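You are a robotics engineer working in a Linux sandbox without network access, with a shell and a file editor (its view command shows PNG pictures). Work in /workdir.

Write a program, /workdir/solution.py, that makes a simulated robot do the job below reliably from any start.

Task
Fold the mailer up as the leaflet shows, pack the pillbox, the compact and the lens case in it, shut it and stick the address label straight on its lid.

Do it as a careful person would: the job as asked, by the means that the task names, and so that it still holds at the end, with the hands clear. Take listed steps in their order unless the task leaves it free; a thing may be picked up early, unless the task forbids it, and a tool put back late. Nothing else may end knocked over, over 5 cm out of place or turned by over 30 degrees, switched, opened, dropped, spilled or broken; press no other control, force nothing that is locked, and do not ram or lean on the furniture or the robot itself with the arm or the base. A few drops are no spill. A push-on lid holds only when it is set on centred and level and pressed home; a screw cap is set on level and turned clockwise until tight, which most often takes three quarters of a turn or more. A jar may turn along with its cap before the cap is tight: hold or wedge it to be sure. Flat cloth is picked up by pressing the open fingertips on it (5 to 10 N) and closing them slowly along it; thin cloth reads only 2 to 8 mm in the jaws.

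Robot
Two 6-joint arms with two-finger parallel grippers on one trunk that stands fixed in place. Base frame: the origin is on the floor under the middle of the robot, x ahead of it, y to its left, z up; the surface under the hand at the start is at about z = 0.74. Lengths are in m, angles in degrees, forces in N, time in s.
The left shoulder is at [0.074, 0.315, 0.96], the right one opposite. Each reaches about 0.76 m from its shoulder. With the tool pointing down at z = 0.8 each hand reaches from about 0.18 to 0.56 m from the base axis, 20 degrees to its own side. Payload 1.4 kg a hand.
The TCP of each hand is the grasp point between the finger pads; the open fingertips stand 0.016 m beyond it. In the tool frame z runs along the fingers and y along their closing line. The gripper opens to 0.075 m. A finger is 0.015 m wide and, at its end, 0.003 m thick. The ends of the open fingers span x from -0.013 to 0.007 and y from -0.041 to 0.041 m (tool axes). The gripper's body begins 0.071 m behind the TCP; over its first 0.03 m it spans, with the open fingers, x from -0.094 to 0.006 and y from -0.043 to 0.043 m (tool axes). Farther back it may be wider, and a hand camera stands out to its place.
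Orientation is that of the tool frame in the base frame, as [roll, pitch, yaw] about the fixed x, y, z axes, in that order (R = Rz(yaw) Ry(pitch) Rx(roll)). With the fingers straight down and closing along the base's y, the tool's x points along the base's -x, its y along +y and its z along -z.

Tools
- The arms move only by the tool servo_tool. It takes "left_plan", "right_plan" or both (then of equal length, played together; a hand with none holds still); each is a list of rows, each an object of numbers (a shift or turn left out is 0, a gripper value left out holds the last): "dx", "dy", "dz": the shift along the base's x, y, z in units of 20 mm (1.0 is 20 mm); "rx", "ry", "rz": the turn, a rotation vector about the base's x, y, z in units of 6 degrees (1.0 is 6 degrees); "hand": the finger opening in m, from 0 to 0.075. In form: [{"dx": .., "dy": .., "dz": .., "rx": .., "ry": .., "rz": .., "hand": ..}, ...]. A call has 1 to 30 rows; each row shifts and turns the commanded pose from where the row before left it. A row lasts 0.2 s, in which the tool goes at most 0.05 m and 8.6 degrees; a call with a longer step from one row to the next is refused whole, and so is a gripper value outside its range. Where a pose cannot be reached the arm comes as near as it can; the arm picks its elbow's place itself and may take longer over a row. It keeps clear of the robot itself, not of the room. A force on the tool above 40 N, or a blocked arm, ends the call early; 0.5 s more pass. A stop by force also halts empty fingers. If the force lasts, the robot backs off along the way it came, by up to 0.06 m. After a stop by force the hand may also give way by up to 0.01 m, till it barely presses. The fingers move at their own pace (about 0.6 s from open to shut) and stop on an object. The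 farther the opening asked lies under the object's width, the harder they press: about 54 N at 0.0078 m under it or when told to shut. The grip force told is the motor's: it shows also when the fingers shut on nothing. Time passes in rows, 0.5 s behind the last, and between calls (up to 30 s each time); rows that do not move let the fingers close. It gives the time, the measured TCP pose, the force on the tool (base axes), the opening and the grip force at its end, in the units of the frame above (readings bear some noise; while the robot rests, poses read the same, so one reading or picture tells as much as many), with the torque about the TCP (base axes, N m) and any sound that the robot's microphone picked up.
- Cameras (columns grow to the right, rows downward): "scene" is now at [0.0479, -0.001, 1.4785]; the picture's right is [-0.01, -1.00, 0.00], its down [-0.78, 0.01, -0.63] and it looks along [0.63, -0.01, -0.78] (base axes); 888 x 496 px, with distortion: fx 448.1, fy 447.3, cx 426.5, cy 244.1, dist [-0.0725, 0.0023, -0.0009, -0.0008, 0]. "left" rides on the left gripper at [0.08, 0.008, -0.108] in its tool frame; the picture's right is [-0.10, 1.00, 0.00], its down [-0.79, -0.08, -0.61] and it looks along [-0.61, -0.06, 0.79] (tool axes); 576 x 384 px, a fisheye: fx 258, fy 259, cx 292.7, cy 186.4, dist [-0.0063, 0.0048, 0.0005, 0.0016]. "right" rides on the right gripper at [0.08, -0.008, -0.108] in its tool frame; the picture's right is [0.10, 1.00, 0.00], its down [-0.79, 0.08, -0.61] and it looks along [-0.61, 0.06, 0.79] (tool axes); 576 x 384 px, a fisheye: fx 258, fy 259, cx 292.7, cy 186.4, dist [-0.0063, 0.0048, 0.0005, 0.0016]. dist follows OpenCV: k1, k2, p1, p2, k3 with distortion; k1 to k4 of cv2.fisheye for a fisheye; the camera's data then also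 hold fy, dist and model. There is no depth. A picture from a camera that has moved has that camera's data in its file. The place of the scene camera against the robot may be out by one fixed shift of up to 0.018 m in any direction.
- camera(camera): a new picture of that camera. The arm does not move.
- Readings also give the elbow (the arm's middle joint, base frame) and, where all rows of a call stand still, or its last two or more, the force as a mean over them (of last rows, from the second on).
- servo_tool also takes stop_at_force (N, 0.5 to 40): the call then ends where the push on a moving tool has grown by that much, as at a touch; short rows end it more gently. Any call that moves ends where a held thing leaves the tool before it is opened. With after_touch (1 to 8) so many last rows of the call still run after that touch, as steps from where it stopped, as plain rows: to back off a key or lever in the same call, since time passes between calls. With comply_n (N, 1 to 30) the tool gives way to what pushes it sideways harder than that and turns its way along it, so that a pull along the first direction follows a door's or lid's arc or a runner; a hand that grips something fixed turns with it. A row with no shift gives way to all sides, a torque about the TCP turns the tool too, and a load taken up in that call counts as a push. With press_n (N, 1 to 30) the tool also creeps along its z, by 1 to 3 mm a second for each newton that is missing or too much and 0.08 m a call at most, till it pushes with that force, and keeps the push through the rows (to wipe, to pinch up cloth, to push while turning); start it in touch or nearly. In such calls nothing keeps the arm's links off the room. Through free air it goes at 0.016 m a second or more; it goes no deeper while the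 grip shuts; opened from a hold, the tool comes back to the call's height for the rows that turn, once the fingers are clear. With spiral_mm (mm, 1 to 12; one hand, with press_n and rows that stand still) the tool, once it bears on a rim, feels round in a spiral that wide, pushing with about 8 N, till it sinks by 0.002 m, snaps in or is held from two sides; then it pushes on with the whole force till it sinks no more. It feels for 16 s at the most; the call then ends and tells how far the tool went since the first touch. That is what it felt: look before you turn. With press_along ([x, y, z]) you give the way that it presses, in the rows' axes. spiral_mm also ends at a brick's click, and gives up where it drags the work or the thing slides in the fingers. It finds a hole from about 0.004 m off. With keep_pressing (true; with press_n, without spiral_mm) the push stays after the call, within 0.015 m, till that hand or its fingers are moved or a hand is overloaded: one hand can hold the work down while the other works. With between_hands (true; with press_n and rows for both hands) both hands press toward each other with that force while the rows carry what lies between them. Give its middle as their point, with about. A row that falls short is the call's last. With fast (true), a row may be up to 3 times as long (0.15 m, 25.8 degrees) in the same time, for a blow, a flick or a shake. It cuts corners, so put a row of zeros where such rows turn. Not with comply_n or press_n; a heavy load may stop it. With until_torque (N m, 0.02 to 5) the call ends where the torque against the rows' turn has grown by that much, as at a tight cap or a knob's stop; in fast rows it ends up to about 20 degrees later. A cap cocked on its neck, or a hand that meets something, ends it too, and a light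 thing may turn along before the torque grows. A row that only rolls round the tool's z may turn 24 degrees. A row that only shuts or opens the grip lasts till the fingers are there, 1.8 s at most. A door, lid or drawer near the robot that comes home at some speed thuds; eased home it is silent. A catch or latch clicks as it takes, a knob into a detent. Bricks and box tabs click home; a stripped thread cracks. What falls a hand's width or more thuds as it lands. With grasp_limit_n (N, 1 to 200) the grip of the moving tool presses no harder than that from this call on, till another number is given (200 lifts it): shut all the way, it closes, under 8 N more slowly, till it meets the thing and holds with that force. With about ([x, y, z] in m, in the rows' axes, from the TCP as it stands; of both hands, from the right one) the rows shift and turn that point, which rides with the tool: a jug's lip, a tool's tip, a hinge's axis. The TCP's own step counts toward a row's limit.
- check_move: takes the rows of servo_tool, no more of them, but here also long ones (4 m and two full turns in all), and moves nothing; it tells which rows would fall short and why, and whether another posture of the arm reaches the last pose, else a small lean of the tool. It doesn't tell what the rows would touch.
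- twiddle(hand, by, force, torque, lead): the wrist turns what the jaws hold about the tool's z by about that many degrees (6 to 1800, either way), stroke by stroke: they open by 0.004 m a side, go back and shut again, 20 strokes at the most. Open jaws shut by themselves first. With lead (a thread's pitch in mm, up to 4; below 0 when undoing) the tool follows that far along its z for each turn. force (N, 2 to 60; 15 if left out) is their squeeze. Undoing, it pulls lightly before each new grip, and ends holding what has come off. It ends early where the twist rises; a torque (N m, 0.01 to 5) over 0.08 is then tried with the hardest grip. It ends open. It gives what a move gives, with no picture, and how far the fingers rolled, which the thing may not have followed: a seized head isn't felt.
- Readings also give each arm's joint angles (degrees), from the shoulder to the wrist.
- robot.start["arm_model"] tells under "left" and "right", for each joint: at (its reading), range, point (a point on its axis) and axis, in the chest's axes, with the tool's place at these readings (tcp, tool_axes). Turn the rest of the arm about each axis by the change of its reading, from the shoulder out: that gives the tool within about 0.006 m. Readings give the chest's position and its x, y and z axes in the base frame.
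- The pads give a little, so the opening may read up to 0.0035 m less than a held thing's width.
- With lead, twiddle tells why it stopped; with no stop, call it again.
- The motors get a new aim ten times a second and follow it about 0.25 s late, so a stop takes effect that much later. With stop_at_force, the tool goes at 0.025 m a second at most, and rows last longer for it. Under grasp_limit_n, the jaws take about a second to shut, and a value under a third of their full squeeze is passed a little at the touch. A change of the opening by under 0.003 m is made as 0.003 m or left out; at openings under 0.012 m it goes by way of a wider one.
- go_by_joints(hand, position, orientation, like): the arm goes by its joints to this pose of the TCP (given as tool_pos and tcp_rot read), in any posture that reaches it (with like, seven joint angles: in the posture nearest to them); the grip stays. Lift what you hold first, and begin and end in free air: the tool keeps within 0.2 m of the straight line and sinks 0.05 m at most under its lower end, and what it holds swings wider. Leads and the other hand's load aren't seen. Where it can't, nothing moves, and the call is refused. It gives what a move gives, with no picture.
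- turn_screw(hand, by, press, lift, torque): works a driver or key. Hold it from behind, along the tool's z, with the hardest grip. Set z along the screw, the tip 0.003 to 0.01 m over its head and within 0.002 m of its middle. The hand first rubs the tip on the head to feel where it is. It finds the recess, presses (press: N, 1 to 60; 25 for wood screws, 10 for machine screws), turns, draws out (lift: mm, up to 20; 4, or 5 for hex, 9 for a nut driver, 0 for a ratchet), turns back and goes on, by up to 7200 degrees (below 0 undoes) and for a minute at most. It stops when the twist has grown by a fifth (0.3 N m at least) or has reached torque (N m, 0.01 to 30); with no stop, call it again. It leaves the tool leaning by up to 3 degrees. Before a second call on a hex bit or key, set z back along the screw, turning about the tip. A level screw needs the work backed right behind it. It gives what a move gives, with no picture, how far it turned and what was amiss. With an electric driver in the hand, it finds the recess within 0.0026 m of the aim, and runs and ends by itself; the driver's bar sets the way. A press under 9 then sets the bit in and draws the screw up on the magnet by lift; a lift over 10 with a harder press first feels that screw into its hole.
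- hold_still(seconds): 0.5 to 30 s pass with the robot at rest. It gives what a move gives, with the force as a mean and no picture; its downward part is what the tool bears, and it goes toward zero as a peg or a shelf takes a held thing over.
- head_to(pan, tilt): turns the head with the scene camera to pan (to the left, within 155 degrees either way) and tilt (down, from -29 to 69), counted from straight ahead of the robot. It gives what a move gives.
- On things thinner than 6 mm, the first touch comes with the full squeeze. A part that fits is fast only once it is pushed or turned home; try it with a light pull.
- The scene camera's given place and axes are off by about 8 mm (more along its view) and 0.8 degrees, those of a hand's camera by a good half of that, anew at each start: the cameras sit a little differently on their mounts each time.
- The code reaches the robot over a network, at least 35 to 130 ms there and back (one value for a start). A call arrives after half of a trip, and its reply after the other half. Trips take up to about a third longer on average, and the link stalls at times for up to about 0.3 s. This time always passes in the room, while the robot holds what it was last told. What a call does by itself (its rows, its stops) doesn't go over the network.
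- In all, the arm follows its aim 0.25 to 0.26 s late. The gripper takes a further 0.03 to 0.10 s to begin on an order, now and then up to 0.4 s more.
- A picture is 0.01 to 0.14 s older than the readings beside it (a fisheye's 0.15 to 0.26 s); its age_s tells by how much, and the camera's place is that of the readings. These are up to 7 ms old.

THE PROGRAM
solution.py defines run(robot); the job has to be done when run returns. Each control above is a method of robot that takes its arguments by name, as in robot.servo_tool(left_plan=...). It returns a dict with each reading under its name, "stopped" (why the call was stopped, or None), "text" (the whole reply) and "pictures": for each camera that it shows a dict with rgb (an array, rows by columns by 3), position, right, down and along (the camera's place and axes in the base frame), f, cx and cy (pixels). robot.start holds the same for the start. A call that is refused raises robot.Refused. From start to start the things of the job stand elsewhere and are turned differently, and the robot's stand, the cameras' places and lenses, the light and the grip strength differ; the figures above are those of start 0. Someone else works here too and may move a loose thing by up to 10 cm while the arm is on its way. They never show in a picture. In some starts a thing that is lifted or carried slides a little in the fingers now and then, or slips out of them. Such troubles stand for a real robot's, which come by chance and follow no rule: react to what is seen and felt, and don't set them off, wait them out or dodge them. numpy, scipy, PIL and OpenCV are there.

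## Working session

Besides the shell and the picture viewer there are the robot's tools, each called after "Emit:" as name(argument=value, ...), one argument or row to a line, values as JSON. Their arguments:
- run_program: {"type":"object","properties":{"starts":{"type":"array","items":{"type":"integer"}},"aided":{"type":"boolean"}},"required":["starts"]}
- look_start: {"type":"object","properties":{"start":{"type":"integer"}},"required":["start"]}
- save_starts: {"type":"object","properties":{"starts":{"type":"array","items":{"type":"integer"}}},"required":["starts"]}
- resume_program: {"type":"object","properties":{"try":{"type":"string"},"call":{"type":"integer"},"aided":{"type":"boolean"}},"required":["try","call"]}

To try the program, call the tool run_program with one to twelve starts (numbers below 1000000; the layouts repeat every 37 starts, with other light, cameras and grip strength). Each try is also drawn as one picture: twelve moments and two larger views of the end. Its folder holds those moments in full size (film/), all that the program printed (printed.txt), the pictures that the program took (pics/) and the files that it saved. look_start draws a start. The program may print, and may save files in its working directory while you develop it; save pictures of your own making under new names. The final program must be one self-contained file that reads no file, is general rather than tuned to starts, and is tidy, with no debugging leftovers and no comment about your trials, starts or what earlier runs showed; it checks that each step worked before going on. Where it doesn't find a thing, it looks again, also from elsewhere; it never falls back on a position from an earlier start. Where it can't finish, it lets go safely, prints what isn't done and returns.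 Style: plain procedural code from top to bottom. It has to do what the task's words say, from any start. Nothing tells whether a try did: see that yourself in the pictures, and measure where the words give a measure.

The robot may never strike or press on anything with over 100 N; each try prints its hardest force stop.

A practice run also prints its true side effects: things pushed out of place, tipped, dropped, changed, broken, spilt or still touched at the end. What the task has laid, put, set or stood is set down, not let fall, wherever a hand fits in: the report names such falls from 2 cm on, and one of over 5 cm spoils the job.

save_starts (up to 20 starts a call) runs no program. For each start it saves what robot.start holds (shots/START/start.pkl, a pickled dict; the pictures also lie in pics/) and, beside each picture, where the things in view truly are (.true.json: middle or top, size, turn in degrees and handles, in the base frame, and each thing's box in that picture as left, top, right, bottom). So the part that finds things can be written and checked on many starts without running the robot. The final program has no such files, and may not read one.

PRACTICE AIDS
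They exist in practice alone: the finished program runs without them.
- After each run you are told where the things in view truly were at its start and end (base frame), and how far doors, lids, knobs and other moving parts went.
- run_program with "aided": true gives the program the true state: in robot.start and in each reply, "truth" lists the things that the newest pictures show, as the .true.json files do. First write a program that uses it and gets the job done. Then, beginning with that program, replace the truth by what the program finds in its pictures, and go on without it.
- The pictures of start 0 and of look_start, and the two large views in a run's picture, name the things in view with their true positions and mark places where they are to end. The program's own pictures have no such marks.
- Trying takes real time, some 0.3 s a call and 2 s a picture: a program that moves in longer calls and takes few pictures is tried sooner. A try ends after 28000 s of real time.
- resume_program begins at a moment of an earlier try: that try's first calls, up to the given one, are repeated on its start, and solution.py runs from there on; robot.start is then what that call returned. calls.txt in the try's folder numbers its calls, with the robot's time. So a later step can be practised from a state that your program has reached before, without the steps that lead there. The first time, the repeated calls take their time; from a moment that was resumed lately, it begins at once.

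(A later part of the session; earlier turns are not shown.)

```bash
cd /workdir; cp dev/final_118.py solution.py; cat src/shut.py; cat src/label.py
```

```text
def on_tuck(tuck=8, force=0, twist=0, lid=0):
    """The hand on the upright tuck flap, pressing the mailer down through the lid and twisting the flap."""
    F = panel('tuck', back=90, lid=lid, tuck=tuck)
    T = F @ inv(panel('tuck', back=90)) @ pose((0.0565, 0.03, 0.2015), 90, 40, 0, PADS)
    push = np.array((3 * twist, 0, -force))
    return T, None, np.r_[push, np.cross(apply(F, (0.229, 0.03, 0)) - apply(T, (0, 0, -TIP)), push) - (0, twist, 0)]


def take_tuck(hand):
    """Grip the tuck flap from the side, and hold the lid upright by it."""
    T = on_tuck(max(S['angles'].get('tuck', 0), 3), lid=S['angles']['lid'])[0]
    approach(hand, [(moved(T, -0.03, 0.15, 0.02), 0.06), moved(T, 0, 0.07, 0.015)])
    play(hand, [T])
    settle(hand, tries=2)
    play(hand, [(None, 0.012)], rest=2)
    clamp(hand, 'the tuck flap')
    play(hand, [on_tuck(force=5), on_tuck(force=10)])
    S['angles'].update(lid=0, tuck=0)
    with contextlib.suppress(Failed):
        look()


def drop_tuck(hand):
    relax(hand, 0.03)
    T = local(hand)
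    play(hand, [moved(T, 0, 0.07, 0.015), moved(T, -0.05, 0.2, 0)], 0.15)


def on_wing(wing, heading, pitch, room, force=0.0, off=0.0015):
    """One fingertip on the lid's wing, and the other behind the lid with some room. Half way round the push
    points a little outward, so that the fingertip does not slide to the crease."""
    P = apply(panel('wing', back=90, wing=wing), (0.1915, 0.117, -off))
    gap = 0.058 + room - P[0]
    push = panel('wing', back=90, wing=wing - 11 * (45 < wing < 85))[:3, 2] * force
    return pose(P, heading, pitch, 0, (-0.002, -gap / 2, 0)), gap, push


def fold_wing(hand):
    """Bend the lid's wing in and pinch it against the lid, while the other hand holds the lid by the tuck flap."""
    name, other = hand + ' wing', OTHER[hand]
    put_back()
    take_tuck(other)
    T, gap, _ = on_wing(0, 110, 36, 0.06, off=0.018)
    approach(hand, [(moved(T, -0.03, 0.07, 0.07), gap), moved(T, 0, 0.03, 0.03), T])
    DEV['show'] = [name, 'lid', 'tuck']  #dev
    for row in ((5, 110, 38, 0.04, 1.5), (30, 105, 44, 0.026, 2.5), (60, 98, 50, 0.018, 3.3), (76, 94, 53, 0.015, 3.3),
                (92, 90, 56, 0.013, 3), (112, 90, 56, 0.007, 3), (132, 90, 56, 0.003, 2), (148, 90, 56, 0, 1),
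                (161, 90, 56, 0, 0)):
        key = on_wing(*row)
        brace = None, None, key[2] * (-0.45, 0.8, 0) + (0, 0, -12)
        move(0.06, **{hand: in_base(hand, key, S['box']), other: in_base(other, brace, S['box'])})
        make_up(hand, 0.5)
        tell('wing %d' % row[0], hand, 'scene')  #dev
    stay(hand, 8)
    tell('pinched', hand, 'scene')  #dev
    DEV['show'] = None  #dev
    unload(hand)
    T = on_wing(75, 95, 52, 0.018, off=0.008)[0]
    play(hand, [on_wing(140, 90, 56, 0.006), on_wing(110, 90, 56, 0.01), (T, 0.055), moved(T, -0.02, 0.06, 0.05)], 0.08)
    drop_tuck(other)
    park('left', 'right')
    look({name: 87}, free={name: (-10, 125), 'lid': (-15, 15), 'tuck': (-20, 20)})
    if S['angles'][name] < 81:
        raise Failed('a wing does not stay in')


def over_tuck(lid, tuck, along, push=NO_PUSH, lift=0.0):
    """One fingertip on the tuck flap, along from its crease, and the other behind the lid."""
    F, G = panel('tuck', back=90, lid=lid, tuck=tuck), panel('lid', back=90, lid=lid)
    room = np.interp(tuck, (80, 112, 120), (0.018, 0.011, 0))
    P, O = apply(F, (0.229 + along, 0.018, -0.0015 - lift)), apply(G, (0.229, 0.018, -0.0015 - room))
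    roll = math.radians(max(0, lid - 35))
    line = np.array((math.cos(roll), 0, math.sin(roll)))
    T, gap = span(P, P + line * ((O - P) @ G[:3, 2] / (line @ G[:3, 2])), 90, 38)
    return T, 0.034 if lid > 5 else gap, push


def on_lid(lid, roll, gap, force):
    """The rear fingertip on the lid, near its front edge."""
    Q, a = apply(panel('lid', back=90, lid=lid), (0.197, 0.018, -0.0015)), math.radians(roll)
    return (*span(Q - gap * np.array((math.cos(a), 0, math.sin(a))), Q, 90, 38), (0, 0, -force))


def hold_edge(hand):
    """Hold the mailer down by the outer edge of a side wall, with one fingertip on its top and one against its face."""
    T = pose((0, 0.0837, LID_TOP), 180, 12, 50, (0.002, -0.0045, 0))
    approach(hand, [(moved(T, -0.03, 0.06, 0.06), 0.009), moved(T, 0, 0.016, 0.005)])
    play(hand, [(moved(T, 0, -0.001, 0.003), None, (0, -0.5, 0)), (T, None, (0, -1, -6)), (None, None, (0, -2, -14))], 0.03)


def leave_edge(hand):
    unload(hand)
    T = local(hand)
    play(hand, [moved(T, 0, 0.012, 0.006), moved(T, -0.03, 0.09, 0.06)], 0.1)


def tuck_in(hand):
    """The other hand twists the tuck flap forward, then holds the mailer. This one takes the flap over, and keeps it bent
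    while it swings the lid down until the flap is behind the front wall."""
    other = OTHER[hand]
    if S['angles']['lid'] < 20:
        put_back()
    take_tuck(other)
    bend = ((16, 0.15), (30, 0.17), (45, 0.14), (62, 0.12), (78, 0.12))
    strain(other, [on_tuck(tuck, 6, twist) for tuck, twist in bend], gain=0.5)
    peek('twisted')  #dev
    T, gap, _ = over_tuck(0, 78, 0.04, lift=0.012)
    approach(hand, [(moved(T, -0.03, 0.12, 0.02), gap), moved(T, 0, 0.02, 0.015), T])
    play(hand, [over_tuck(0, 80, 0.04, (0.35, 0, -2.2))], 0.03, 2)
    relax(other, 0.025)
    play(other, [local(other) @ frame(None, (0, 0, -0.06)), pose((-0.06, 0.16, 0.16), 160, 20, 35)], 0.12)
    DEV['show'] = ['lid', 'tuck', 'left wing']  #dev
    tell('handed', hand, other)  #dev
    with contextlib.suppress(Failed):
        look({'lid': 3, 'tuck': 74}, free={'lid': (-3, 10), 'tuck': (50, 85)})
    hold_edge(other)
    tell('edge', other)  #dev
    strain(hand, [over_tuck(0, 95, 0.04, (0, 0, -2.7))], 0.05, 0.4)
    tell('bend 95', hand, other)  #dev
    for force in (2.5, 3.5, 4.5, 6):
        strain(hand, [over_tuck(0, 112, 0.04, (0.15 * force, 0, -force))], 0.05, 0.4)
        tell('bend 112', hand, other)  #dev
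        if local(hand)[2, 3] < 0.167:
            break
    else:
        raise Failed('the tuck flap would not bend')
    swing = ((2, 120, 0.036, (-0.5, 0, -4)), (14, 120, 0.034, (-1.8, 0, -6)), (27, 120, 0.034, (-0.8, 0, -7)),
             (40, 121, 0.035, (0.7, 0, -6)), (52, 122, 0.035, (1.6, 0, -4.5)), (62, 122, 0.033, (1.4, 0, -3.7)),
             (69, 120, 0.03, (0.7, 0, -3.2)))
    for row in swing:
        strain(hand, [over_tuck(*row)], 0.05, 0.4)
        tell('swing %d %d' % row[:2], hand, other)  #dev
        if S['reply'][hand + '_grip_force'] > 11:
            raise Failed('the tuck flap has slipped from under the finger')
    for row in ((72, 20, 0.036, 4), (75, 6, 0.042, 5), (81, 0, 0.055, 7), (88, 0, 0.06, 10)):
        strain(hand, [on_lid(*row)], 0.05, 0.3)
        tell('in %d' % row[0], hand, other)  #dev
    DEV['show'] = None  #dev
    leave_edge(other)


def ease_off(hand):
    """Leave the lid so slowly that it does not spring up after the fingers."""
    T = wanted(hand)
    move(**{hand: (T, None, (0, 0, -4))})
    move(0.008, **{hand: [(up(T, 0.005), None, NO_PUSH), up(T, 0.02)]})
    lift_off(hand, 0.06)


def shut(hand='right'):
    """Tuck the lid in unless it is, and press it home until its crease has set."""
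    if S['angles']['lid'] < 70:
        tuck_in(hand)
    else:
        T, gap, _ = on_lid(S['angles']['lid'], 0, 0.06, 0)
        approach(hand, [(up(T, 0.06), gap), up(T, 0.01)])
        play(hand, [on_lid(90, 0, 0.06, 3)], 0.05)
    play(hand, [on_lid(90, 0, 0.06, 20)], 0.05, 4)
    wait(12)
    ease_off(hand)
    DEV['show'] = ['lid', 'tuck', 'left wing']  #dev
    tell('eased', hand, 'left')  #dev
    DEV['show'] = None  #dev
    park('left', 'right')
    look({'lid': 90, 'tuck': 90}, {'lid': 55, 'tuck': 42}, free={'lid': (-15, 93), 'tuck': (-20, 100)})
    if S['angles']['lid'] < 86:
        raise Failed('the lid does not stay shut')


LID_TOP = 0.0645
LABEL_Y = -0.018
NEAR_RIGHT_HAND = up(planar(0.42, -0.1), FLOOR)


def pinch(heading, pitch, lean, x=0.0, z=0.0, gap=0.0):
    """In the label's axes: the hand leaning back from its free end, with the foremost corner of the lower fingertip
    at x and z from where it pinches."""
    s, corner = 1 if heading > 180 else -1, -0.013 if pitch < 0 else 0.007
    return pose((x - 0.028, -s * (corner + 0.003), z), heading, pitch, s * lean, (corner, s * gap / 2, 0))


def peel_keys(L, heading, pitch, lean):
    """Down before the label's free end, under it, shut on it, and up."""
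    rows = (((-12, -0.034, 0.05, 0.04), (-3, -0.034, 0.012, 0.04), (0, -0.034, -0.013, 0.04)), ((0, -0.002, -0.013, 0.04),),
            ((0, -0.001, -0.005, 0.018), (0, 0, 0, 0.0)), ((0, 0.005, 0.02, 0.0), (0, 0.015, 0.045, 0.0), (-8, 0.02, 0.1, 0.0)))
    return [[(L @ pinch(heading, pitch, lean + more, x, z, gap), gap) for more, x, z, gap in part] for part in rows]


def lay_key(B, held, slope, z=0.0, x=0.0, gap=0.0):
    """The hand, which has the pose held on the label, with the label's far end on the lid and the rest of it rising
    at a slope."""
    edge = apply(held, [(-0.013, 0, 0), (0.007, 0, 0)])[:, 0].max()
    a, length = math.radians(slope), 0.045 - edge
    chord = length * (1 - 0.07 * (1 - slope / 49) ** 2)
    tilt = frame(ry(math.pi / 4), (0.0485 + x - chord * math.cos(a), LABEL_Y, LID_TOP + z + length * math.sin(a)))
    return B @ tilt @ frame(None, (-edge, 0, gap / 2)) @ held, gap


def best_pinch(L):
    """The heading, pitch and lean with which the right hand reaches the label on the feeder, and where the mailer
    has to stand for the hand to lay the label on."""
    ways = [(270, pitch) for pitch in (-10, 0, -18, 10)] + [(90, -22), (90, -30)]
    choices = itertools.product(enumerate(ways), enumerate((45, 38, 31)), enumerate((S['box'], NEAR_RIGHT_HAND)))
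    for (_, way), (_, lean), (_, B) in sorted(choices, key=lambda c: c[0][0] + 1.5 * c[1][0] + 2.2 * c[2][0]):
        poses = [T for part in peel_keys(L, *way, lean) for T, _ in part]
        wrists = np.array([apply(T, (-0.044, 0, -0.182))[:2] for T in poses])
        laying = [lay_key(B, pinch(*way, 90), *row)[0] for row in ((49, 0.06), (3, 0, -0.045))]
        if (reach_margin('right', poses) > 0.05 and reach_margin('right', laying) > 0.09
                and np.linalg.norm(wrists - (0.06, -0.3), axis=1).min() > 0.16 and passable('right', poses)):
            note('pinch', way, lean, B is NEAR_RIGHT_HAND)  #dev
            return (*way, lean), B
    raise Failed('the label is out of reach')


def shove(B):
    """Push the shut mailer to the right with both fingertips of the left hand."""
    T = pose((0, 0.102, 0.022), 90, 32)
    approach('left', [(moved(T, 0, 0.04, 0.1), 0.07), moved(T, 0, 0.015)])
    play('left', [T])
    S['box'] = B
    play('left', [T, moved(T, 0, 0.02)], 0.08)
    play('left', [moved(T, 0, 0.06, 0.1)], 0.15)
    park('left')
    look()


def peel_label():
    """Peel the label off the feeder with the right hand. Gives the hand's pose on the label."""
    spot('right', 'label')
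    L = S['label']
    views = [moved(pose(L[:3, 3], heading, pitch), -0.02, 0, 0.075) for pitch in (20, 32, 42, 5) for heading in (200, 180)]
    view = max(views, key=lambda T: min(reach_margin('right', [T, up(T, 0.04)]), 0.1))
    move(0.18, right=[(up(view, 0.04), WIDE), view])
    settle('right', within=0.002, tries=2)
    way, B = best_pinch(L)
    if B is NEAR_RIGHT_HAND:
        shove(B)
    seen, sure = locate(picture('right'), eye_of('right'), 'label', L[:2, 3], 0.03)
    note('hover label %.2f' % sure, (seen - L)[:3, 3] * 1000, '%.1f' % yaw_of(inv(L) @ seen), miss(seen, 'address label'))  #dev
    if sure < 1 or np.linalg.norm(seen[:2, 3] - L[:2, 3]) > 0.025:
        raise Failed('the feeder was moved')
    down, under, close, off = peel_keys(seen, *way)
    move(right=down)
    settle('right')
    move(0.03, right=under)
    settle('right', tries=2)
    peek('under', 'right')  #dev
    move(0.02, 3, dict(grasp_limit_n=200), right=close)
    squeeze('right')
    move(0.03, right=off)
    left_over = locate(picture('right'), eye_of('right'), 'label', seen[:2, 3], 0.015)[1]
    note('peeled', width('right'), '%.2f' % left_over)  #dev
    if width('right') < 0.00015 and left_over > 0.75 * sure:
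        raise Failed('the label was missed')
    S['peeled'] = True
    return pinch(*way[:2], 90)


def lay_label(held):
    """Touch the hanging label's far end to the lid, lay the rest down toward the robot, and slip the fingers off it."""
    has_moved()
    at = partial(lay_key, S['box'], held)
    move(right=[at(49, 0.06), at(49, 0.02)])
    settle('right')
    peek('over')  #dev
    move(0.03, 2, right=[at(slope) for slope in (47, 38, 28, 18, 8, 3)])
    way_in = [pose((0.03, 0.22, 0.14), 110, 35), pose((0.045, 0.11, 0.11), 75, 50)]
    play('left', [(way_in[0], 0.0), way_in[1]], 0.15)
    hold('left', pose((0.033, LABEL_Y + 0.006, LID_TOP + 0.001), 70, 52, 0, PADS), 8, 0.03)
    peek('pressed')  #dev
    move(0.03, 2, right=[at(3, gap=0.012)])
    move(0.03, right=[at(3, 0.001, -0.02, 0.012), at(3, 0.001, -0.045, 0.012)])
    lift_off('left', 0.03)
    play('left', way_in[::-1], 0.15)
    park('left')
    move(right=[at(3, 0.06, -0.05, 0.012)])
    park('right')


def label_on_lid():
    """The label's pose in the mailer's axes, or None if it is not on the lid. A lid that has come up is first pressed home."""
    look(free={'lid': (70, 93), 'tuck': (85, 110)})
    if S['angles']['lid'] < 86:
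        shut()
    base = FLOOR + LID_TOP - STANDS['label'][0]
    T, sure = find(picture('scene'), S['scene'], 'label', base, S['box'][:2, 3], 0.06, ' on the lid')
    note('on lid %.2f' % sure, (inv(S['box']) @ T)[:2, 3] * 1000, '%.1f' % yaw_of(inv(S['box']) @ T), miss(T, 'address label'))  #dev
    return inv(S['box']) @ T if sure > 1 else None


def press_label(L):
    """Press the label on all along, with both fingertips."""
    hand = 'left' if (S['box'] @ L)[1, 3] > 0 else 'right'
    for along, high in ((0.034, 0.05), (0.012, 0.01), (-0.01, 0.01), (-0.032, 0.01)):
        x, y, _ = apply(L, (along, 0, 0))
        T = pose((np.clip(x, -0.045, 0.045), y * SIDE[hand], LID_TOP + 0.001), 180, 25, 0, PADS)
        move(**{hand: (up(wanted(hand), 0.01), None, NO_PUSH)})
        play(hand, [(up(T, high), 0.036), up(T, 0.008)], 0.15)
        play(hand, [T, (None, None, (0, 0, -12))], 0.04, 3)
    ease_off(hand)
    park(hand)


def stick_label():
    park('left', 'right')
    if not S.get('peeled') or label_on_lid() is None:
        lay_label(peel_label())
    L = label_on_lid()
    if L is None:
        raise Failed('the label is not on the lid')
    press_label(L)
    L = label_on_lid()
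    if L is None or abs(yaw_of(L)) > 10:
        raise Failed('the label is not straight on the lid')
```

Emit:
run_program(
  starts=[1194,1195,1196,1198,1199,1200,1201,1202,1203,1204,1205,1206],
)

```text
start 1194: the program ran to its end; ended at 1286 s after 699 calls; force stops 0; side effects: none; picture: runs/123_start1194/film.png
truly, at the start (base frame, m): mailer middle [0.463, -0.09, 0.741], turned -149.0 degrees; pillbox middle [0.598, 0.348, 0.759], turned -10.0 degrees; mailer inside top [0.465, -0.093, 0.743], turned -149.0 degrees; compact middle [0.584, 0.27, 0.758], turned -10.0 degrees; lens case middle [0.569, 0.191, 0.758], turned -10.0 degrees; address label middle [0.423, -0.521, 0.815], turned -98.0 degrees; mailer right inner wall middle [0.3, -0.187, 0.741], turned to 0.0 degrees (shut 90.0, open 0.0); mailer right wall top middle [0.33, -0.169, 0.741], turned to 0.0 degrees (shut 90.0, open 0.0); mailer right outer wall middle [0.36, -0.151, 0.741], turned to -0.0 degrees (shut 90.0, open 0.0); mailer right front ear middle [0.324, -0.072, 0.741], turned to -0.0 degrees (shut 90.0, open 0.0); mailer right back ear middle [0.413, -0.221, 0.741], turned to 0.0 degrees (shut 90.0, open 0.0); mailer front wall middle [0.418, -0.015, 0.741], turned to 0.0 degrees (shut 90.0, open 0.0); mailer back wall middle [0.508, -0.166, 0.741], turned to -0.0 degrees (shut 90.0, open 0.0); mailer right lid wing middle [0.466, -0.291, 0.741], turned to 0.0 degrees (shut 90.0, open 0.0); mailer lid middle [0.552, -0.24, 0.741], turned to -0.0 degrees (shut 90.0, open 0.0); mailer left front ear middle [0.513, 0.041, 0.741], turned to -0.0 degrees (shut 90.0, open 0.0)
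truly, at the end (base frame, m): mailer middle [0.419, -0.009, 0.741], turned -89.0 degrees; pillbox middle [0.458, -0.014, 0.752], turned -90.0 degrees; lens case middle [0.406, -0.04, 0.751], turned -89.0 degrees; address label middle [0.418, -0.027, 0.804], turned -90.0 degrees; label feeder middle [0.461, -0.526, 0.777], turned -98.0 degrees; mailer right wall top middle [0.42, -0.095, 0.805], turned to 87.3 degrees (shut 90.0, open 0.0); mailer right outer wall middle [0.42, -0.098, 0.773], turned to 89.6 degrees (shut 90.0, open 0.0); mailer right inner wall middle [0.42, -0.091, 0.774], turned to 92.0 degrees (shut 90.0, open 0.0); mailer right lid wing middle [0.421, -0.085, 0.779], turned to 93.5 degrees (shut 90.0, open 0.0); mailer left wall top middle [0.419, 0.076, 0.805], turned to 86.6 degrees (shut 90.0, open 0.0); mailer right back ear middle [0.451, -0.094, 0.771], turned to 89.5 degrees (shut 90.0, open 0.0); lost property board middle [0.583, 0.265, 0.745], turned -10.0 degrees; mailer left outer wall middle [0.419, 0.079, 0.773], turned to 89.6 degrees (shut 90.0, open 0.0)
truly, parts that move: mailer right inner wall turns from 90 (shut) to 0 (open) degrees: 0 at the start, -0.3 to 129.1 on the way, 92 at the end; mailer right wall top turns from 90 (shut) to 0 (open) degrees: 0 at the start, -0.6 to 89.6 on the way, 87.3 at the end; mailer right outer wall turns from 90 (shut) to 0 (open) degrees: -0 at the start, -1.9 to 90.4 on the way, 89.6 at the end; mailer right front ear turns from 90 (shut) to 0 (open) degrees: -0 at the start, -75.2 to 170.2 on the way, 89.5 at the end; mailer right back ear turns from 90 (shut) to 0 (open) degrees: 0 at the start, 0 to 160.6 on the way, 89.5 at the end; mailer front wall turns from 90 (shut) to 0 (open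) degrees: 0 at the start, -39.4 to 160.2 on the way, 89.4 at the end; mailer back wall turns from 90 (shut) to 0 (open) degrees: -0 at the start, -0 to 137.2 on the way, 90.9 at the end; mailer right lid wing turns from 90 (shut) to 0 (open) degrees: 0 at the start, 0 to 168.5 on the way, 93.5 at the end
The mailer is packed, shut and labelled.

start 1195: the program ran to its end; ended at 1243 s after 678 calls; force stops 0; side effects: none; picture: runs/123_start1195/film.png
truly, at the start (base frame, m): mailer middle [0.475, -0.061, 0.741], turned -106.0 degrees; pillbox middle [0.504, 0.367, 0.759], turned 117.0 degrees; mailer inside top [0.479, -0.062, 0.743], turned -106.0 degrees; compact middle [0.575, 0.403, 0.758], turned 117.0 degrees; lens case middle [0.646, 0.439, 0.758], turned 117.0 degrees; address label middle [0.546, -0.36, 0.815], turned -78.0 degrees; mailer right front ear middle [0.362, -0.144, 0.741], turned to -0.0 degrees (shut 90.0, open 0.0); mailer front wall middle [0.391, -0.037, 0.741], turned to 0.0 degrees (shut 90.0, open 0.0); mailer right outer wall middle [0.443, -0.176, 0.741], turned to -0.0 degrees (shut 90.0, open 0.0); mailer right wall top middle [0.434, -0.21, 0.741], turned to 0.0 degrees (shut 90.0, open 0.0); mailer left front ear middle [0.421, 0.068, 0.741], turned to -0.0 degrees (shut 90.0, open 0.0); mailer right inner wall middle [0.425, -0.243, 0.741], turned to 0.0 degrees (shut 90.0, open 0.0); mailer left outer wall middle [0.508, 0.055, 0.741], turned to -0.0 degrees (shut 90.0, open 0.0); mailer right back ear middle [0.529, -0.19, 0.741], turned to 0.0 degrees (shut 90.0, open 0.0); mailer back wall middle [0.56, -0.085, 0.741], turned to -0.0 degrees (shut 90.0, open 0.0); mailer left wall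 top middle [0.517, 0.088, 0.741], turned to 0.0 degrees (shut 90.0, open 0.0)
truly, at the end (base frame, m): mailer middle [0.411, 0.0, 0.741], turned -90.0 degrees; pillbox middle [0.446, -0.008, 0.752], turned 86.0 degrees; lens case middle [0.397, -0.029, 0.751], turned -89.0 degrees; address label middle [0.41, -0.017, 0.806], turned -91.0 degrees; label feeder middle [0.583, -0.352, 0.777], turned -78.0 degrees; mailer left wall top middle [0.411, 0.085, 0.805], turned to 86.9 degrees (shut 90.0, open 0.0); lost property board middle [0.58, 0.405, 0.745], turned 117.0 degrees; mailer right wall top middle [0.411, -0.085, 0.805], turned to 84.3 degrees (shut 90.0, open 0.0); mailer left outer wall middle [0.411, 0.088, 0.773], turned to 89.6 degrees (shut 90.0, open 0.0); mailer left lid wing middle [0.412, 0.076, 0.781], turned to 91.5 degrees (shut 90.0, open 0.0); mailer left inner wall middle [0.411, 0.081, 0.774], turned to 92.5 degrees (shut 90.0, open 0.0); mailer right outer wall middle [0.411, -0.089, 0.773], turned to 89.6 degrees (shut 90.0, open 0.0); mailer right inner wall middle [0.411, -0.082, 0.774], turned to 95.0 degrees (shut 90.0, open 0.0); mailer right lid wing middle [0.411, -0.075, 0.781], turned to 94.7 degrees (shut 90.0, open 0.0)
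truly, parts that move: mailer right front ear turns from 90 (shut) to 0 (open) degrees: -0 at the start, -31.4 to 167.3 on the way, 89.5 at the end; mailer front wall turns from 90 (shut) to 0 (open) degrees: 0 at the start, -40.7 to 148 on the way, 89.4 at the end; mailer right outer wall turns from 90 (shut) to 0 (open) degrees: -0 at the start, -2 to 90.4 on the way, 89.6 at the end; mailer right wall top turns from 90 (shut) to 0 (open) degrees: 0 at the start, -0.1 to 86.5 on the way, 84.3 at the end; mailer left front ear turns from 90 (shut) to 0 (open) degrees: -0 at the start, -31.4 to 167.7 on the way, 89.6 at the end; mailer right inner wall turns from 90 (shut) to 0 (open) degrees: 0 at the start, -0.1 to 125.4 on the way, 95 at the end; mailer left outer wall turns from 90 (shut) to 0 (open) degrees: -0 at the start, -2.1 to 90.5 on the way, 89.6 at the end; mailer right back ear turns from 90 (shut) to 0 (open) degrees: 0 at the start, 0 to 162.3 on the way, 89.5 at the end
The mailer is packed, shut and labelled.

start 1196: the program ran to its end; ended at 1261 s after 681 calls; force stops 0; side effects: none; picture: runs/123_start1196/film.png
truly, at the start (base frame, m): mailer middle [0.417, -0.044, 0.741], turned -30.0 degrees; pillbox middle [0.483, 0.462, 0.759], turned 7.0 degrees; mailer inside top [0.419, -0.041, 0.743], turned -30.0 degrees; compact middle [0.493, 0.383, 0.758], turned 7.0 degrees; lens case middle [0.503, 0.304, 0.758], turned 7.0 degrees; address label middle [0.471, -0.375, 0.815], turned -93.0 degrees; mailer left lid wing middle [0.418, 0.157, 0.741], turned to 0.0 degrees (shut 90.0, open 0.0); label feeder middle [0.509, -0.377, 0.777], turned -93.0 degrees; mailer left back ear middle [0.365, 0.086, 0.741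], turned to 0.0 degrees (shut 90.0, open 0.0); lost property board middle [0.494, 0.378, 0.745], turned 7.0 degrees; mailer tuck flap middle [0.546, 0.179, 0.741], turned to -0.0 degrees (shut 90.0, open 0.0); mailer lid middle [0.505, 0.107, 0.741], turned to -0.0 degrees (shut 90.0, open 0.0); mailer left inner wall middle [0.254, 0.05, 0.741], turned to -0.0 degrees (shut 90.0, open 0.0); mailer left wall top middle [0.283, 0.033, 0.741], turned to -0.0 degrees (shut 90.0, open 0.0); mailer left outer wall middle [0.313, 0.016, 0.741], turned to -0.0 degrees (shut 90.0, open 0.0); mailer back wall middle [0.461, 0.032, 0.741], turned to -0.0 degrees (shut 90.0, open 0.0)
truly, at the end (base frame, m): mailer middle [0.43, -0.011, 0.741], turned -88.0 degrees; lens case middle [0.416, -0.044, 0.751], turned -88.0 degrees; address label middle [0.429, -0.025, 0.804], turned -89.0 degrees; label feeder middle [0.509, -0.377, 0.777], turned -93.0 degrees; lost property board middle [0.494, 0.378, 0.745], turned 7.0 degrees; mailer right wall top middle [0.433, -0.096, 0.805], turned to 86.5 degrees (shut 90.0, open 0.0); mailer right outer wall middle [0.433, -0.099, 0.773], turned to 89.6 degrees (shut 90.0, open 0.0); mailer right inner wall middle [0.433, -0.092, 0.774], turned to 92.8 degrees (shut 90.0, open 0.0); mailer left wall top middle [0.426, 0.074, 0.805], turned to 86.8 degrees (shut 90.0, open 0.0)
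truly, parts that move: mailer left lid wing turns from 90 (shut) to 0 (open) degrees: 0 at the start, -0.6 to 167.6 on the way, 94.2 at the end; mailer left back ear turns from 90 (shut) to 0 (open) degrees: 0 at the start, 0 to 159.7 on the way, 90 at the end; mailer tuck flap turns from 90 (shut) to 0 (open) degrees: -0 at the start, -1 to 129.9 on the way, 88.3 at the end; mailer lid turns from 90 (shut) to 0 (open) degrees: -0 at the start, -1.4 to 91.5 on the way, 91.4 at the end; mailer left inner wall turns from 90 (shut) to 0 (open) degrees: -0 at the start, -0.1 to 133.3 on the way, 92.5 at the end; mailer left wall top turns from 90 (shut) to 0 (open) degrees: -0 at the start, -0.3 to 87.8 on the way, 86.8 at the end; mailer left outer wall turns from 90 (shut) to 0 (open) degrees: -0 at the start, -1.9 to 90.5 on the way, 89.6 at the end; mailer back wall turns from 90 (shut) to 0 (open) degrees: -0 at the start, -0 to 118.2 on the way, 90.9 at the end
The mailer is packed, shut and labelled.

start 1198: the program ran to its end; ended at 1238 s after 672 calls; force stops 0; side effects: none; picture: runs/123_start1198/film.png
truly, at the start (base frame, m): mailer middle [0.374, 0.048, 0.741], turned -74.0 degrees; pillbox middle [0.592, 0.427, 0.759], turned -45.0 degrees; mailer inside top [0.377, 0.049, 0.743], turned -74.0 degrees; compact middle [0.535, 0.37, 0.758], turned -45.0 degrees; lens case middle [0.478, 0.313, 0.758], turned -45.0 degrees; address label middle [0.403, -0.327, 0.815], turned -97.0 degrees; label feeder middle [0.441, -0.331, 0.777], turned -97.0 degrees; mailer left inner wall middle [0.323, 0.23, 0.741], turned to 0.0 degrees (shut 90.0, open 0.0); mailer left wall top middle [0.332, 0.198, 0.741], turned to 0.0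 degrees (shut 90.0, open 0.0); mailer left outer wall middle [0.341, 0.164, 0.741], turned to -0.0 degrees (shut 90.0, open 0.0); mailer left front ear middle [0.26, 0.131, 0.741], turned to -0.0 degrees (shut 90.0, open 0.0); mailer left back ear middle [0.427, 0.178, 0.741], turned to 0.0 degrees (shut 90.0, open 0.0); mailer left lid wing middle [0.515, 0.192, 0.741], turned to 0.0 degrees (shut 90.0, open 0.0); mailer right inner wall middle [0.425, -0.134, 0.741], turned to 0.0 degrees (shut 90.0, open 0.0); mailer front wall middle [0.289, 0.025, 0.741], turned to 0.0 degrees (shut 90.0, open 0.0); lost property board middle [0.531, 0.366, 0.745], turned -45.0 degrees
truly, at the end (base frame, m): lens case middle [0.406, -0.02, 0.751], turned -91.0 degrees; address label middle [0.429, -0.005, 0.807], turned -91.0 degrees; label feeder middle [0.441, -0.331, 0.777], turned -97.0 degrees; lost property board middle [0.531, 0.366, 0.745], turned -45.0 degrees; mailer left wall top middle [0.421, 0.096, 0.805], turned to 87.1 degrees (shut 90.0, open 0.0); mailer left outer wall middle [0.421, 0.1, 0.773], turned to 89.6 degrees (shut 90.0, open 0.0); mailer left lid wing middle [0.421, 0.087, 0.782], turned to 93.2 degrees (shut 90.0, open 0.0); mailer left inner wall middle [0.421, 0.093, 0.774], turned to 92.3 degrees (shut 90.0, open 0.0); mailer right wall top middle [0.418, -0.074, 0.805], turned to 85.7 degrees (shut 90.0, open 0.0); mailer right front ear middle [0.387, -0.073, 0.772], turned to 89.5 degrees (shut 90.0, open 0.0); mailer right outer wall middle [0.418, -0.077, 0.773], turned to 89.6 degrees (shut 90.0, open 0.0)
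truly, parts that move: mailer left inner wall turns from 90 (shut) to 0 (open) degrees: 0 at the start, 0 to 134.4 on the way, 92.3 at the end; mailer left wall top turns from 90 (shut) to 0 (open) degrees: 0 at the start, -0.1 to 88.2 on the way, 87.1 at the end; mailer left outer wall turns from 90 (shut) to 0 (open) degrees: -0 at the start, -1.8 to 90.5 on the way, 89.6 at the end; mailer left front ear turns from 90 (shut) to 0 (open) degrees: -0 at the start, -77.2 to 163 on the way, 89.5 at the end; mailer left back ear turns from 90 (shut) to 0 (open) degrees: 0 at the start, 0 to 163.1 on the way, 89.5 at the end; mailer left lid wing turns from 90 (shut) to 0 (open) degrees: 0 at the start, -1.4 to 167.5 on the way, 93.2 at the end; mailer right inner wall turns from 90 (shut) to 0 (open) degrees: 0 at the start, -0.1 to 137.3 on the way, 93.7 at the end; mailer front wall turns from 90 (shut) to 0 (open) degrees: 0 at the start, -39.7 to 160.8 on the way, 89.4 at the end
The mailer is packed, shut and labelled.

start 1199: the program ran to its end; ended at 1203 s after 659 calls; force stops 0; side effects: none; picture: runs/123_start1199/film.png
truly, at the start (base frame, m): mailer middle [0.401, -0.04, 0.741], turned -101.0 degrees; pillbox middle [0.597, 0.447, 0.759], turned -23.0 degrees; mailer inside top [0.405, -0.041, 0.743], turned -101.0 degrees; compact middle [0.566, 0.374, 0.758], turned -23.0 degrees; lens case middle [0.534, 0.3, 0.758], turned -23.0 degrees; address label middle [0.457, -0.383, 0.815], turned -121.0 degrees; label feeder middle [0.489, -0.403, 0.777], turned -121.0 degrees; mailer right inner wall middle [0.365, -0.226, 0.741], turned to 0.0 degrees (shut 90.0, open 0.0); mailer right wall top middle [0.371, -0.192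, 0.741], turned to 0.0 degrees (shut 90.0, open 0.0); mailer right outer wall middle [0.378, -0.158, 0.741], turned to -0.0 degrees (shut 90.0, open 0.0); mailer right front ear middle [0.295, -0.132, 0.741], turned to -0.0 degrees (shut 90.0, open 0.0); mailer right back ear middle [0.465, -0.164, 0.741], turned to 0.0 degrees (shut 90.0, open 0.0); mailer right lid wing middle [0.553, -0.172, 0.741], turned to 0.0 degrees (shut 90.0, open 0.0); lost property board middle [0.564, 0.369, 0.745], turned -23.0 degrees
truly, at the end (base frame, m): mailer middle [0.434, -0.016, 0.741], turned -92.0 degrees; lens case middle [0.42, -0.044, 0.751], turned -91.0 degrees; address label middle [0.436, -0.029, 0.807], turned -92.0 degrees; label feeder middle [0.489, -0.403, 0.777], turned -121.0 degrees; mailer right wall top middle [0.432, -0.101, 0.805], turned to 86.9 degrees (shut 90.0, open 0.0); lost property board middle [0.564, 0.369, 0.745], turned -23.0 degrees; mailer right front ear middle [0.4, -0.1, 0.772], turned to 89.5 degrees (shut 90.0, open 0.0); mailer right outer wall middle [0.432, -0.104, 0.773], turned to 89.6 degrees (shut 90.0, open 0.0); mailer right lid wing middle [0.432, -0.092, 0.782], turned to 91.0 degrees (shut 90.0, open 0.0); mailer right inner wall middle [0.432, -0.097, 0.774], turned to 92.5 degrees (shut 90.0, open 0.0); mailer left wall top middle [0.437, 0.069, 0.805], turned to 86.5 degrees (shut 90.0, open 0.0); mailer right back ear middle [0.463, -0.102, 0.771], turned to 89.5 degrees (shut 90.0, open 0.0)
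truly, parts that move: mailer right inner wall turns from 90 (shut) to 0 (open) degrees: 0 at the start, 0 to 131.9 on the way, 92.5 at the end; mailer right wall top turns from 90 (shut) to 0 (open) degrees: 0 at the start, -0.1 to 89.1 on the way, 86.9 at the end; mailer right outer wall turns from 90 (shut) to 0 (open) degrees: -0 at the start, -2 to 90.4 on the way, 89.6 at the end; mailer right front ear turns from 90 (shut) to 0 (open) degrees: -0 at the start, -74.7 to 170.7 on the way, 89.5 at the end; mailer right back ear turns from 90 (shut) to 0 (open) degrees: 0 at the start, 0 to 158.6 on the way, 89.5 at the end; mailer right lid wing turns from 90 (shut) to 0 (open) degrees: 0 at the start, -0.1 to 164.4 on the way, 91 at the end; mailer left inner wall turns from 90 (shut) to 0 (open) degrees: 0 at the start, 0 to 135 on the way, 92.8 at the end; mailer left front ear turns from 90 (shut) to 0 (open) degrees: -0 at the start, -74.7 to 162.6 on the way, 89.5 at the end
The mailer is packed, shut and labelled.

start 1200: the program ran to its end; ended at 1269 s after 691 calls; force stops 0; side effects: none; picture: runs/123_start1200/film.png
truly, at the start (base frame, m): mailer middle [0.443, -0.115, 0.741], turned -58.0 degrees; pillbox middle [0.378, 0.349, 0.759], turned 60.0 degrees; mailer inside top [0.446, -0.113, 0.743], turned -58.0 degrees; compact middle [0.447, 0.309, 0.758], turned 60.0 degrees; lens case middle [0.516, 0.269, 0.758], turned 60.0 degrees; address label middle [0.384, -0.437, 0.815], turned -117.0 degrees; mailer left front ear middle [0.311, -0.068, 0.741], turned to -0.0 degrees (shut 90.0, open 0.0); mailer front wall middle [0.368, -0.161, 0.741], turned to 0.0 degrees (shut 90.0, open 0.0); mailer left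 outer wall middle [0.379, -0.013, 0.741], turned to -0.0 degrees (shut 90.0, open 0.0); mailer left wall top middle [0.36, 0.016, 0.741], turned to 0.0 degrees (shut 90.0, open 0.0); mailer left inner wall middle [0.342, 0.045, 0.741], turned to 0.0 degrees (shut 90.0, open 0.0); mailer right front ear middle [0.428, -0.254, 0.741], turned to -0.0 degrees (shut 90.0, open 0.0); mailer left back ear middle [0.457, 0.025, 0.741], turned to 0.0 degrees (shut 90.0, open 0.0); lost property board middle [0.451, 0.306, 0.745], turned 60.0 degrees; mailer back wall middle [0.517, -0.068, 0.741], turned to -0.0 degrees (shut 90.0, open 0.0); mailer right outer wall middle [0.506, -0.216, 0.741], turned to -0.0 degrees (shut 90.0, open 0.0)
truly, at the end (base frame, m): lens case middle [0.418, -0.057, 0.751], turned -91.0 degrees; address label middle [0.433, -0.047, 0.804], turned -91.0 degrees; label feeder middle [0.418, -0.454, 0.777], turned -118.0 degrees; lost property board middle [0.451, 0.306, 0.745], turned 60.0 degrees; mailer right wall top middle [0.431, -0.114, 0.805], turned to 85.5 degrees (shut 90.0, open 0.0); mailer right outer wall middle [0.431, -0.118, 0.773], turned to 89.6 degrees (shut 90.0, open 0.0); mailer right inner wall middle [0.431, -0.11, 0.774], turned to 93.9 degrees (shut 90.0, open 0.0); mailer left wall top middle [0.433, 0.056, 0.805], turned to 89.6 degrees (shut 90.0, open 0.0)
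truly, parts that move: mailer left front ear turns from 90 (shut) to 0 (open) degrees: -0 at the start, -36.9 to 162.6 on the way, 89.5 at the end; mailer front wall turns from 90 (shut) to 0 (open) degrees: 0 at the start, -39.8 to 149.4 on the way, 89.4 at the end; mailer left outer wall turns from 90 (shut) to 0 (open) degrees: -0 at the start, -1.2 to 90.5 on the way, 89.6 at the end; mailer left wall top turns from 90 (shut) to 0 (open) degrees: 0 at the start, -0.1 to 90.8 on the way, 89.6 at the end; mailer left inner wall turns from 90 (shut) to 0 (open) degrees: 0 at the start, -0.1 to 133.6 on the way, 89.8 at the end; mailer right front ear turns from 90 (shut) to 0 (open) degrees: -0 at the start, -36.9 to 169 on the way, 89.5 at the end; mailer left back ear turns from 90 (shut) to 0 (open) degrees: 0 at the start, -0.1 to 161.9 on the way, 90.2 at the end; mailer back wall turns from 90 (shut) to 0 (open) degrees: -0 at the start, -0 to 136.6 on the way, 90.9 at the end
The mailer is packed, shut and labelled.

start 1201: the program ran to its end; ended at 1391 s after 767 calls; force stops 0; side effects: none; picture: runs/123_start1201/film.png
truly, at the start (base frame, m): mailer middle [0.438, 0.067, 0.741], turned -94.0 degrees; pillbox middle [0.68, 0.264, 0.759], turned -148.0 degrees; mailer inside top [0.442, 0.066, 0.743], turned -94.0 degrees; compact middle [0.638, 0.332, 0.758], turned -148.0 degrees; lens case middle [0.596, 0.4, 0.758], turned -148.0 degrees; address label middle [0.494, -0.39, 0.815], turned -67.0 degrees; mailer right front ear middle [0.343, -0.036, 0.741], turned to -0.0 degrees (shut 90.0, open 0.0); mailer front wall middle [0.351, 0.074, 0.741], turned to 0.0 degrees (shut 90.0, open 0.0); mailer right outer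 wall middle [0.429, -0.053, 0.741], turned to -0.0 degrees (shut 90.0, open 0.0); mailer right wall top middle [0.426, -0.088, 0.741], turned to 0.0 degrees (shut 90.0, open 0.0); mailer right inner wall middle [0.423, -0.122, 0.741], turned to 0.0 degrees (shut 90.0, open 0.0); mailer left front ear middle [0.36, 0.183, 0.741], turned to -0.0 degrees (shut 90.0, open 0.0); mailer right back ear middle [0.516, -0.05, 0.741], turned to 0.0 degrees (shut 90.0, open 0.0); mailer back wall middle [0.526, 0.06, 0.741], turned to -0.0 degrees (shut 90.0, open 0.0); mailer left outer wall middle [0.448, 0.186, 0.741], turned to -0.0 degrees (shut 90.0, open 0.0); mailer left wall top middle [0.45, 0.221, 0.741], turned to 0.0 degrees (shut 90.0, open 0.0)
truly, at the end (base frame, m): mailer middle [0.423, -0.091, 0.741], turned -90.0 degrees; lens case middle [0.409, -0.118, 0.751], turned 89.0 degrees; address label middle [0.426, -0.11, 0.804], turned -91.0 degrees; mailer right wall top middle [0.423, -0.176, 0.805], turned to 85.9 degrees (shut 90.0, open 0.0); label feeder middle [0.528, -0.375, 0.777], turned -67.0 degrees; mailer right outer wall middle [0.423, -0.18, 0.773], turned to 89.6 degrees (shut 90.0, open 0.0); mailer right inner wall middle [0.423, -0.173, 0.774], turned to 93.5 degrees (shut 90.0, open 0.0); mailer right lid wing middle [0.424, -0.167, 0.779], turned to 92.4 degrees (shut 90.0, open 0.0); mailer lid middle [0.424, -0.091, 0.802], turned to 91.5 degrees (shut 90.0, open 0.0); mailer front wall middle [0.367, -0.091, 0.773], turned to 89.4 degrees (shut 90.0, open 0.0)
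truly, parts that move: mailer right front ear turns from 90 (shut) to 0 (open) degrees: -0 at the start, -74.2 to 166.5 on the way, 89.5 at the end; mailer front wall turns from 90 (shut) to 0 (open) degrees: 0 at the start, -42 to 159.9 on the way, 89.4 at the end; mailer right outer wall turns from 90 (shut) to 0 (open) degrees: -0 at the start, -2.6 to 90.4 on the way, 89.6 at the end; mailer right wall top turns from 90 (shut) to 0 (open) degrees: 0 at the start, -0.1 to 88.6 on the way, 85.9 at the end; mailer right inner wall turns from 90 (shut) to 0 (open) degrees: 0 at the start, 0 to 129.6 on the way, 93.5 at the end; mailer left front ear turns from 90 (shut) to 0 (open) degrees: -0 at the start, -74.2 to 171.7 on the way, 89.9 at the end; mailer right back ear turns from 90 (shut) to 0 (open) degrees: 0 at the start, -0.1 to 160 on the way, 89.5 at the end; mailer back wall turns from 90 (shut) to 0 (open) degrees: -0 at the start, -0.2 to 111.8 on the way, 90.9 at the end
The mailer is packed, shut and labelled.

start 1202: the program ran to its end; ended at 1226 s after 670 calls; force stops 0; side effects: none; picture: runs/123_start1202/film.png
truly, at the start (base frame, m): mailer middle [0.42, 0.048, 0.741], turned -76.0 degrees; pillbox middle [0.559, 0.33, 0.759], turned -105.0 degrees; mailer inside top [0.424, 0.049, 0.743], turned -76.0 degrees; compact middle [0.482, 0.351, 0.758], turned -105.0 degrees; lens case middle [0.405, 0.372, 0.758], turned -105.0 degrees; address label middle [0.475, -0.373, 0.815], turned -87.0 degrees; mailer front wall middle [0.335, 0.026, 0.741], turned to 0.0 degrees (shut 90.0, open 0.0); mailer right front ear middle [0.362, -0.08, 0.741], turned to -0.0 degrees (shut 90.0, open 0.0); mailer left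 front ear middle [0.309, 0.133, 0.741], turned to -0.0 degrees (shut 90.0, open 0.0); mailer left inner wall middle [0.374, 0.231, 0.741], turned to 0.0 degrees (shut 90.0, open 0.0); mailer right outer wall middle [0.449, -0.069, 0.741], turned to -0.0 degrees (shut 90.0, open 0.0); mailer left wall top middle [0.382, 0.198, 0.741], turned to 0.0 degrees (shut 90.0, open 0.0); mailer right wall top middle [0.457, -0.103, 0.741], turned to 0.0 degrees (shut 90.0, open 0.0); mailer left outer wall middle [0.391, 0.164, 0.741], turned to -0.0 degrees (shut 90.0, open 0.0); mailer right inner wall middle [0.466, -0.136, 0.741], turned to 0.0 degrees (shut 90.0, open 0.0); mailer left back ear middle [0.477, 0.175, 0.741], turned to 0.0 degrees (shut 90.0, open 0.0)
truly, at the end (base frame, m): lens case middle [0.406, -0.032, 0.751], turned 90.0 degrees; address label middle [0.418, -0.02, 0.805], turned -90.0 degrees; label feeder middle [0.513, -0.371, 0.777], turned -87.0 degrees; lost property board middle [0.477, 0.353, 0.745], turned -105.0 degrees; mailer right wall top middle [0.419, -0.087, 0.805], turned to 85.9 degrees (shut 90.0, open 0.0); mailer left wall top middle [0.422, 0.083, 0.805], turned to 87.1 degrees (shut 90.0, open 0.0); mailer right outer wall middle [0.419, -0.091, 0.773], turned to 89.6 degrees (shut 90.0, open 0.0); mailer left outer wall middle [0.422, 0.086, 0.773], turned to 89.6 degrees (shut 90.0, open 0.0); mailer right inner wall middle [0.419, -0.084, 0.774], turned to 93.5 degrees (shut 90.0, open 0.0); mailer left inner wall middle [0.422, 0.079, 0.774], turned to 92.2 degrees (shut 90.0, open 0.0)
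truly, parts that move: mailer front wall turns from 90 (shut) to 0 (open) degrees: 0 at the start, -39.5 to 160.6 on the way, 89.4 at the end; mailer right front ear turns from 90 (shut) to 0 (open) degrees: -0 at the start, -76.8 to 164.8 on the way, 89.5 at the end; mailer left front ear turns from 90 (shut) to 0 (open) degrees: -0 at the start, -76.8 to 163.3 on the way, 89.5 at the end; mailer left inner wall turns from 90 (shut) to 0 (open) degrees: 0 at the start, -0.1 to 132.6 on the way, 92.2 at the end; mailer right outer wall turns from 90 (shut) to 0 (open) degrees: -0 at the start, -1.9 to 90.5 on the way, 89.6 at the end; mailer left wall top turns from 90 (shut) to 0 (open) degrees: 0 at the start, -0.1 to 88.2 on the way, 87.1 at the end; mailer right wall top turns from 90 (shut) to 0 (open) degrees: 0 at the start, -0.1 to 88.4 on the way, 85.9 at the end; mailer left outer wall turns from 90 (shut) to 0 (open) degrees: -0 at the start, -1.8 to 90.5 on the way, 89.6 at the end
The mailer is packed, shut and labelled.

start 1203: the program ran to its end; ended at 1317 s after 739 calls; force stops 0; side effects: none; picture: runs/123_start1203/film.png
truly, at the start (base frame, m): mailer middle [0.393, -0.105, 0.741], turned -106.0 degrees; pillbox middle [0.594, 0.358, 0.759], turned -45.0 degrees; mailer inside top [0.397, -0.106, 0.743], turned -106.0 degrees; compact middle [0.538, 0.301, 0.758], turned -45.0 degrees; lens case middle [0.482, 0.244, 0.758], turned -45.0 degrees; address label middle [0.367, -0.476, 0.815], turned -68.0 degrees; mailer front wall middle [0.309, -0.081, 0.741], turned to 0.0 degrees (shut 90.0, open 0.0); mailer right front ear middle [0.279, -0.187, 0.741], turned to -0.0 degrees (shut 90.0, open 0.0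); mailer right outer wall middle [0.36, -0.22, 0.741], turned to -0.0 degrees (shut 90.0, open 0.0); mailer right wall top middle [0.35, -0.254, 0.741], turned to 0.0 degrees (shut 90.0, open 0.0); mailer left front ear middle [0.34, 0.025, 0.741], turned to -0.0 degrees (shut 90.0, open 0.0); mailer right inner wall middle [0.34, -0.287, 0.741], turned to 0.0 degrees (shut 90.0, open 0.0); mailer back wall middle [0.478, -0.13, 0.741], turned to -0.0 degrees (shut 90.0, open 0.0); mailer right back ear middle [0.446, -0.235, 0.741], turned to 0.0 degrees (shut 90.0, open 0.0); mailer left outer wall middle [0.426, 0.01, 0.741], turned to -0.0 degrees (shut 90.0, open 0.0); mailer left wall top middle [0.436, 0.044, 0.741], turned to 0.0 degrees (shut 90.0, open 0.0)
truly, at the end (base frame, m): lens case middle [0.402, -0.089, 0.751], turned -90.0 degrees; address label middle [0.411, -0.07, 0.807], turned -91.0 degrees; label feeder middle [0.402, -0.462, 0.777], turned -68.0 degrees; mailer right wall top middle [0.416, -0.141, 0.805], turned to 85.3 degrees (shut 90.0, open 0.0); mailer right front ear middle [0.384, -0.14, 0.772], turned to 89.5 degrees (shut 90.0, open 0.0); mailer right outer wall middle [0.416, -0.144, 0.773], turned to 89.6 degrees (shut 90.0, open 0.0); mailer right lid wing middle [0.416, -0.131, 0.782], turned to 93.6 degrees (shut 90.0, open 0.0); mailer right inner wall middle [0.416, -0.137, 0.774], turned to 94.0 degrees (shut 90.0, open 0.0); lost property board middle [0.535, 0.297, 0.745], turned -45.0 degrees; mailer lid middle [0.417, -0.055, 0.805], turned to 88.4 degrees (shut 90.0, open 0.0); mailer tuck flap middle [0.363, -0.055, 0.778], turned to 91.2 degrees (shut 90.0, open 0.0); mailer front wall middle [0.36, -0.055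, 0.773], turned to 89.4 degrees (shut 90.0, open 0.0)
truly, parts that move: mailer front wall turns from 90 (shut) to 0 (open) degrees: 0 at the start, -39.2 to 142.9 on the way, 89.4 at the end; mailer right front ear turns from 90 (shut) to 0 (open) degrees: -0 at the start, -17.7 to 169.5 on the way, 89.5 at the end; mailer right outer wall turns from 90 (shut) to 0 (open) degrees: -0 at the start, -1.9 to 90.5 on the way, 89.6 at the end; mailer right wall top turns from 90 (shut) to 0 (open) degrees: 0 at the start, -0.3 to 87.7 on the way, 85.3 at the end; mailer left front ear turns from 90 (shut) to 0 (open) degrees: -0 at the start, -17.7 to 164.9 on the way, 89.5 at the end; mailer right inner wall turns from 90 (shut) to 0 (open) degrees: 0 at the start, 0 to 124 on the way, 94 at the end; mailer back wall turns from 90 (shut) to 0 (open) degrees: -0 at the start, -0.1 to 91.2 on the way, 90.9 at the end; mailer right back ear turns from 90 (shut) to 0 (open) degrees: 0 at the start, -0.2 to 158.5 on the way, 89.5 at the end
The mailer is packed, shut and labelled.

start 1204: the program ran to its end; ended at 1344 s after 751 calls; force stops 0; side effects: none; picture: runs/123_start1204/film.png
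truly, at the start (base frame, m): mailer middle [0.412, -0.087, 0.741], turned -113.0 degrees; pillbox middle [0.512, 0.292, 0.759], turned 29.0 degrees; mailer inside top [0.416, -0.089, 0.743], turned -113.0 degrees; compact middle [0.551, 0.222, 0.758], turned 29.0 degrees; lens case middle [0.59, 0.152, 0.758], turned 29.0 degrees; address label middle [0.385, -0.491, 0.815], turned -109.0 degrees; mailer right front ear middle [0.289, -0.155, 0.741], turned to -0.0 degrees (shut 90.0, open 0.0); mailer right outer wall middle [0.365, -0.198, 0.741], turned to -0.0 degrees (shut 90.0, open 0.0); mailer front wall middle [0.331, -0.053, 0.741], turned to 0.0 degrees (shut 90.0, open 0.0); mailer right wall top middle [0.352, -0.23, 0.741], turned to 0.0 degrees (shut 90.0, open 0.0); mailer right inner wall middle [0.339, -0.261, 0.741], turned to 0.0 degrees (shut 90.0, open 0.0); mailer right back ear middle [0.449, -0.222, 0.741], turned to 0.0 degrees (shut 90.0, open 0.0); mailer back wall middle [0.493, -0.121, 0.741], turned to -0.0 degrees (shut 90.0, open 0.0); mailer left front ear middle [0.375, 0.048, 0.741], turned to -0.0 degrees (shut 90.0, open 0.0); mailer left outer wall middle [0.458, 0.024, 0.741], turned to -0.0 degrees (shut 90.0, open 0.0); mailer right lid wing middle [0.534, -0.247, 0.741], turned to 0.0 degrees (shut 90.0, open 0.0)
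truly, at the end (base frame, m): mailer middle [0.442, -0.067, 0.741], turned -92.0 degrees; lens case middle [0.426, -0.098, 0.751], turned -91.0 degrees; address label middle [0.442, -0.084, 0.807], turned -91.0 degrees; label feeder middle [0.421, -0.504, 0.777], turned -109.0 degrees; mailer right wall top middle [0.439, -0.152, 0.805], turned to 86.6 degrees (shut 90.0, open 0.0); mailer right outer wall middle [0.439, -0.155, 0.773], turned to 89.6 degrees (shut 90.0, open 0.0); mailer right lid wing middle [0.439, -0.141, 0.782], turned to 95.4 degrees (shut 90.0, open 0.0); mailer right inner wall middle [0.439, -0.148, 0.774], turned to 92.8 degrees (shut 90.0, open 0.0); mailer lid middle [0.442, -0.067, 0.805], turned to 88.5 degrees (shut 90.0, open 0.0); mailer tuck flap middle [0.388, -0.065, 0.778], turned to 91.1 degrees (shut 90.0, open 0.0); mailer front wall middle [0.385, -0.065, 0.773], turned to 89.4 degrees (shut 90.0, open 0.0); lost property board middle [0.554, 0.217, 0.745], turned 29.0 degrees
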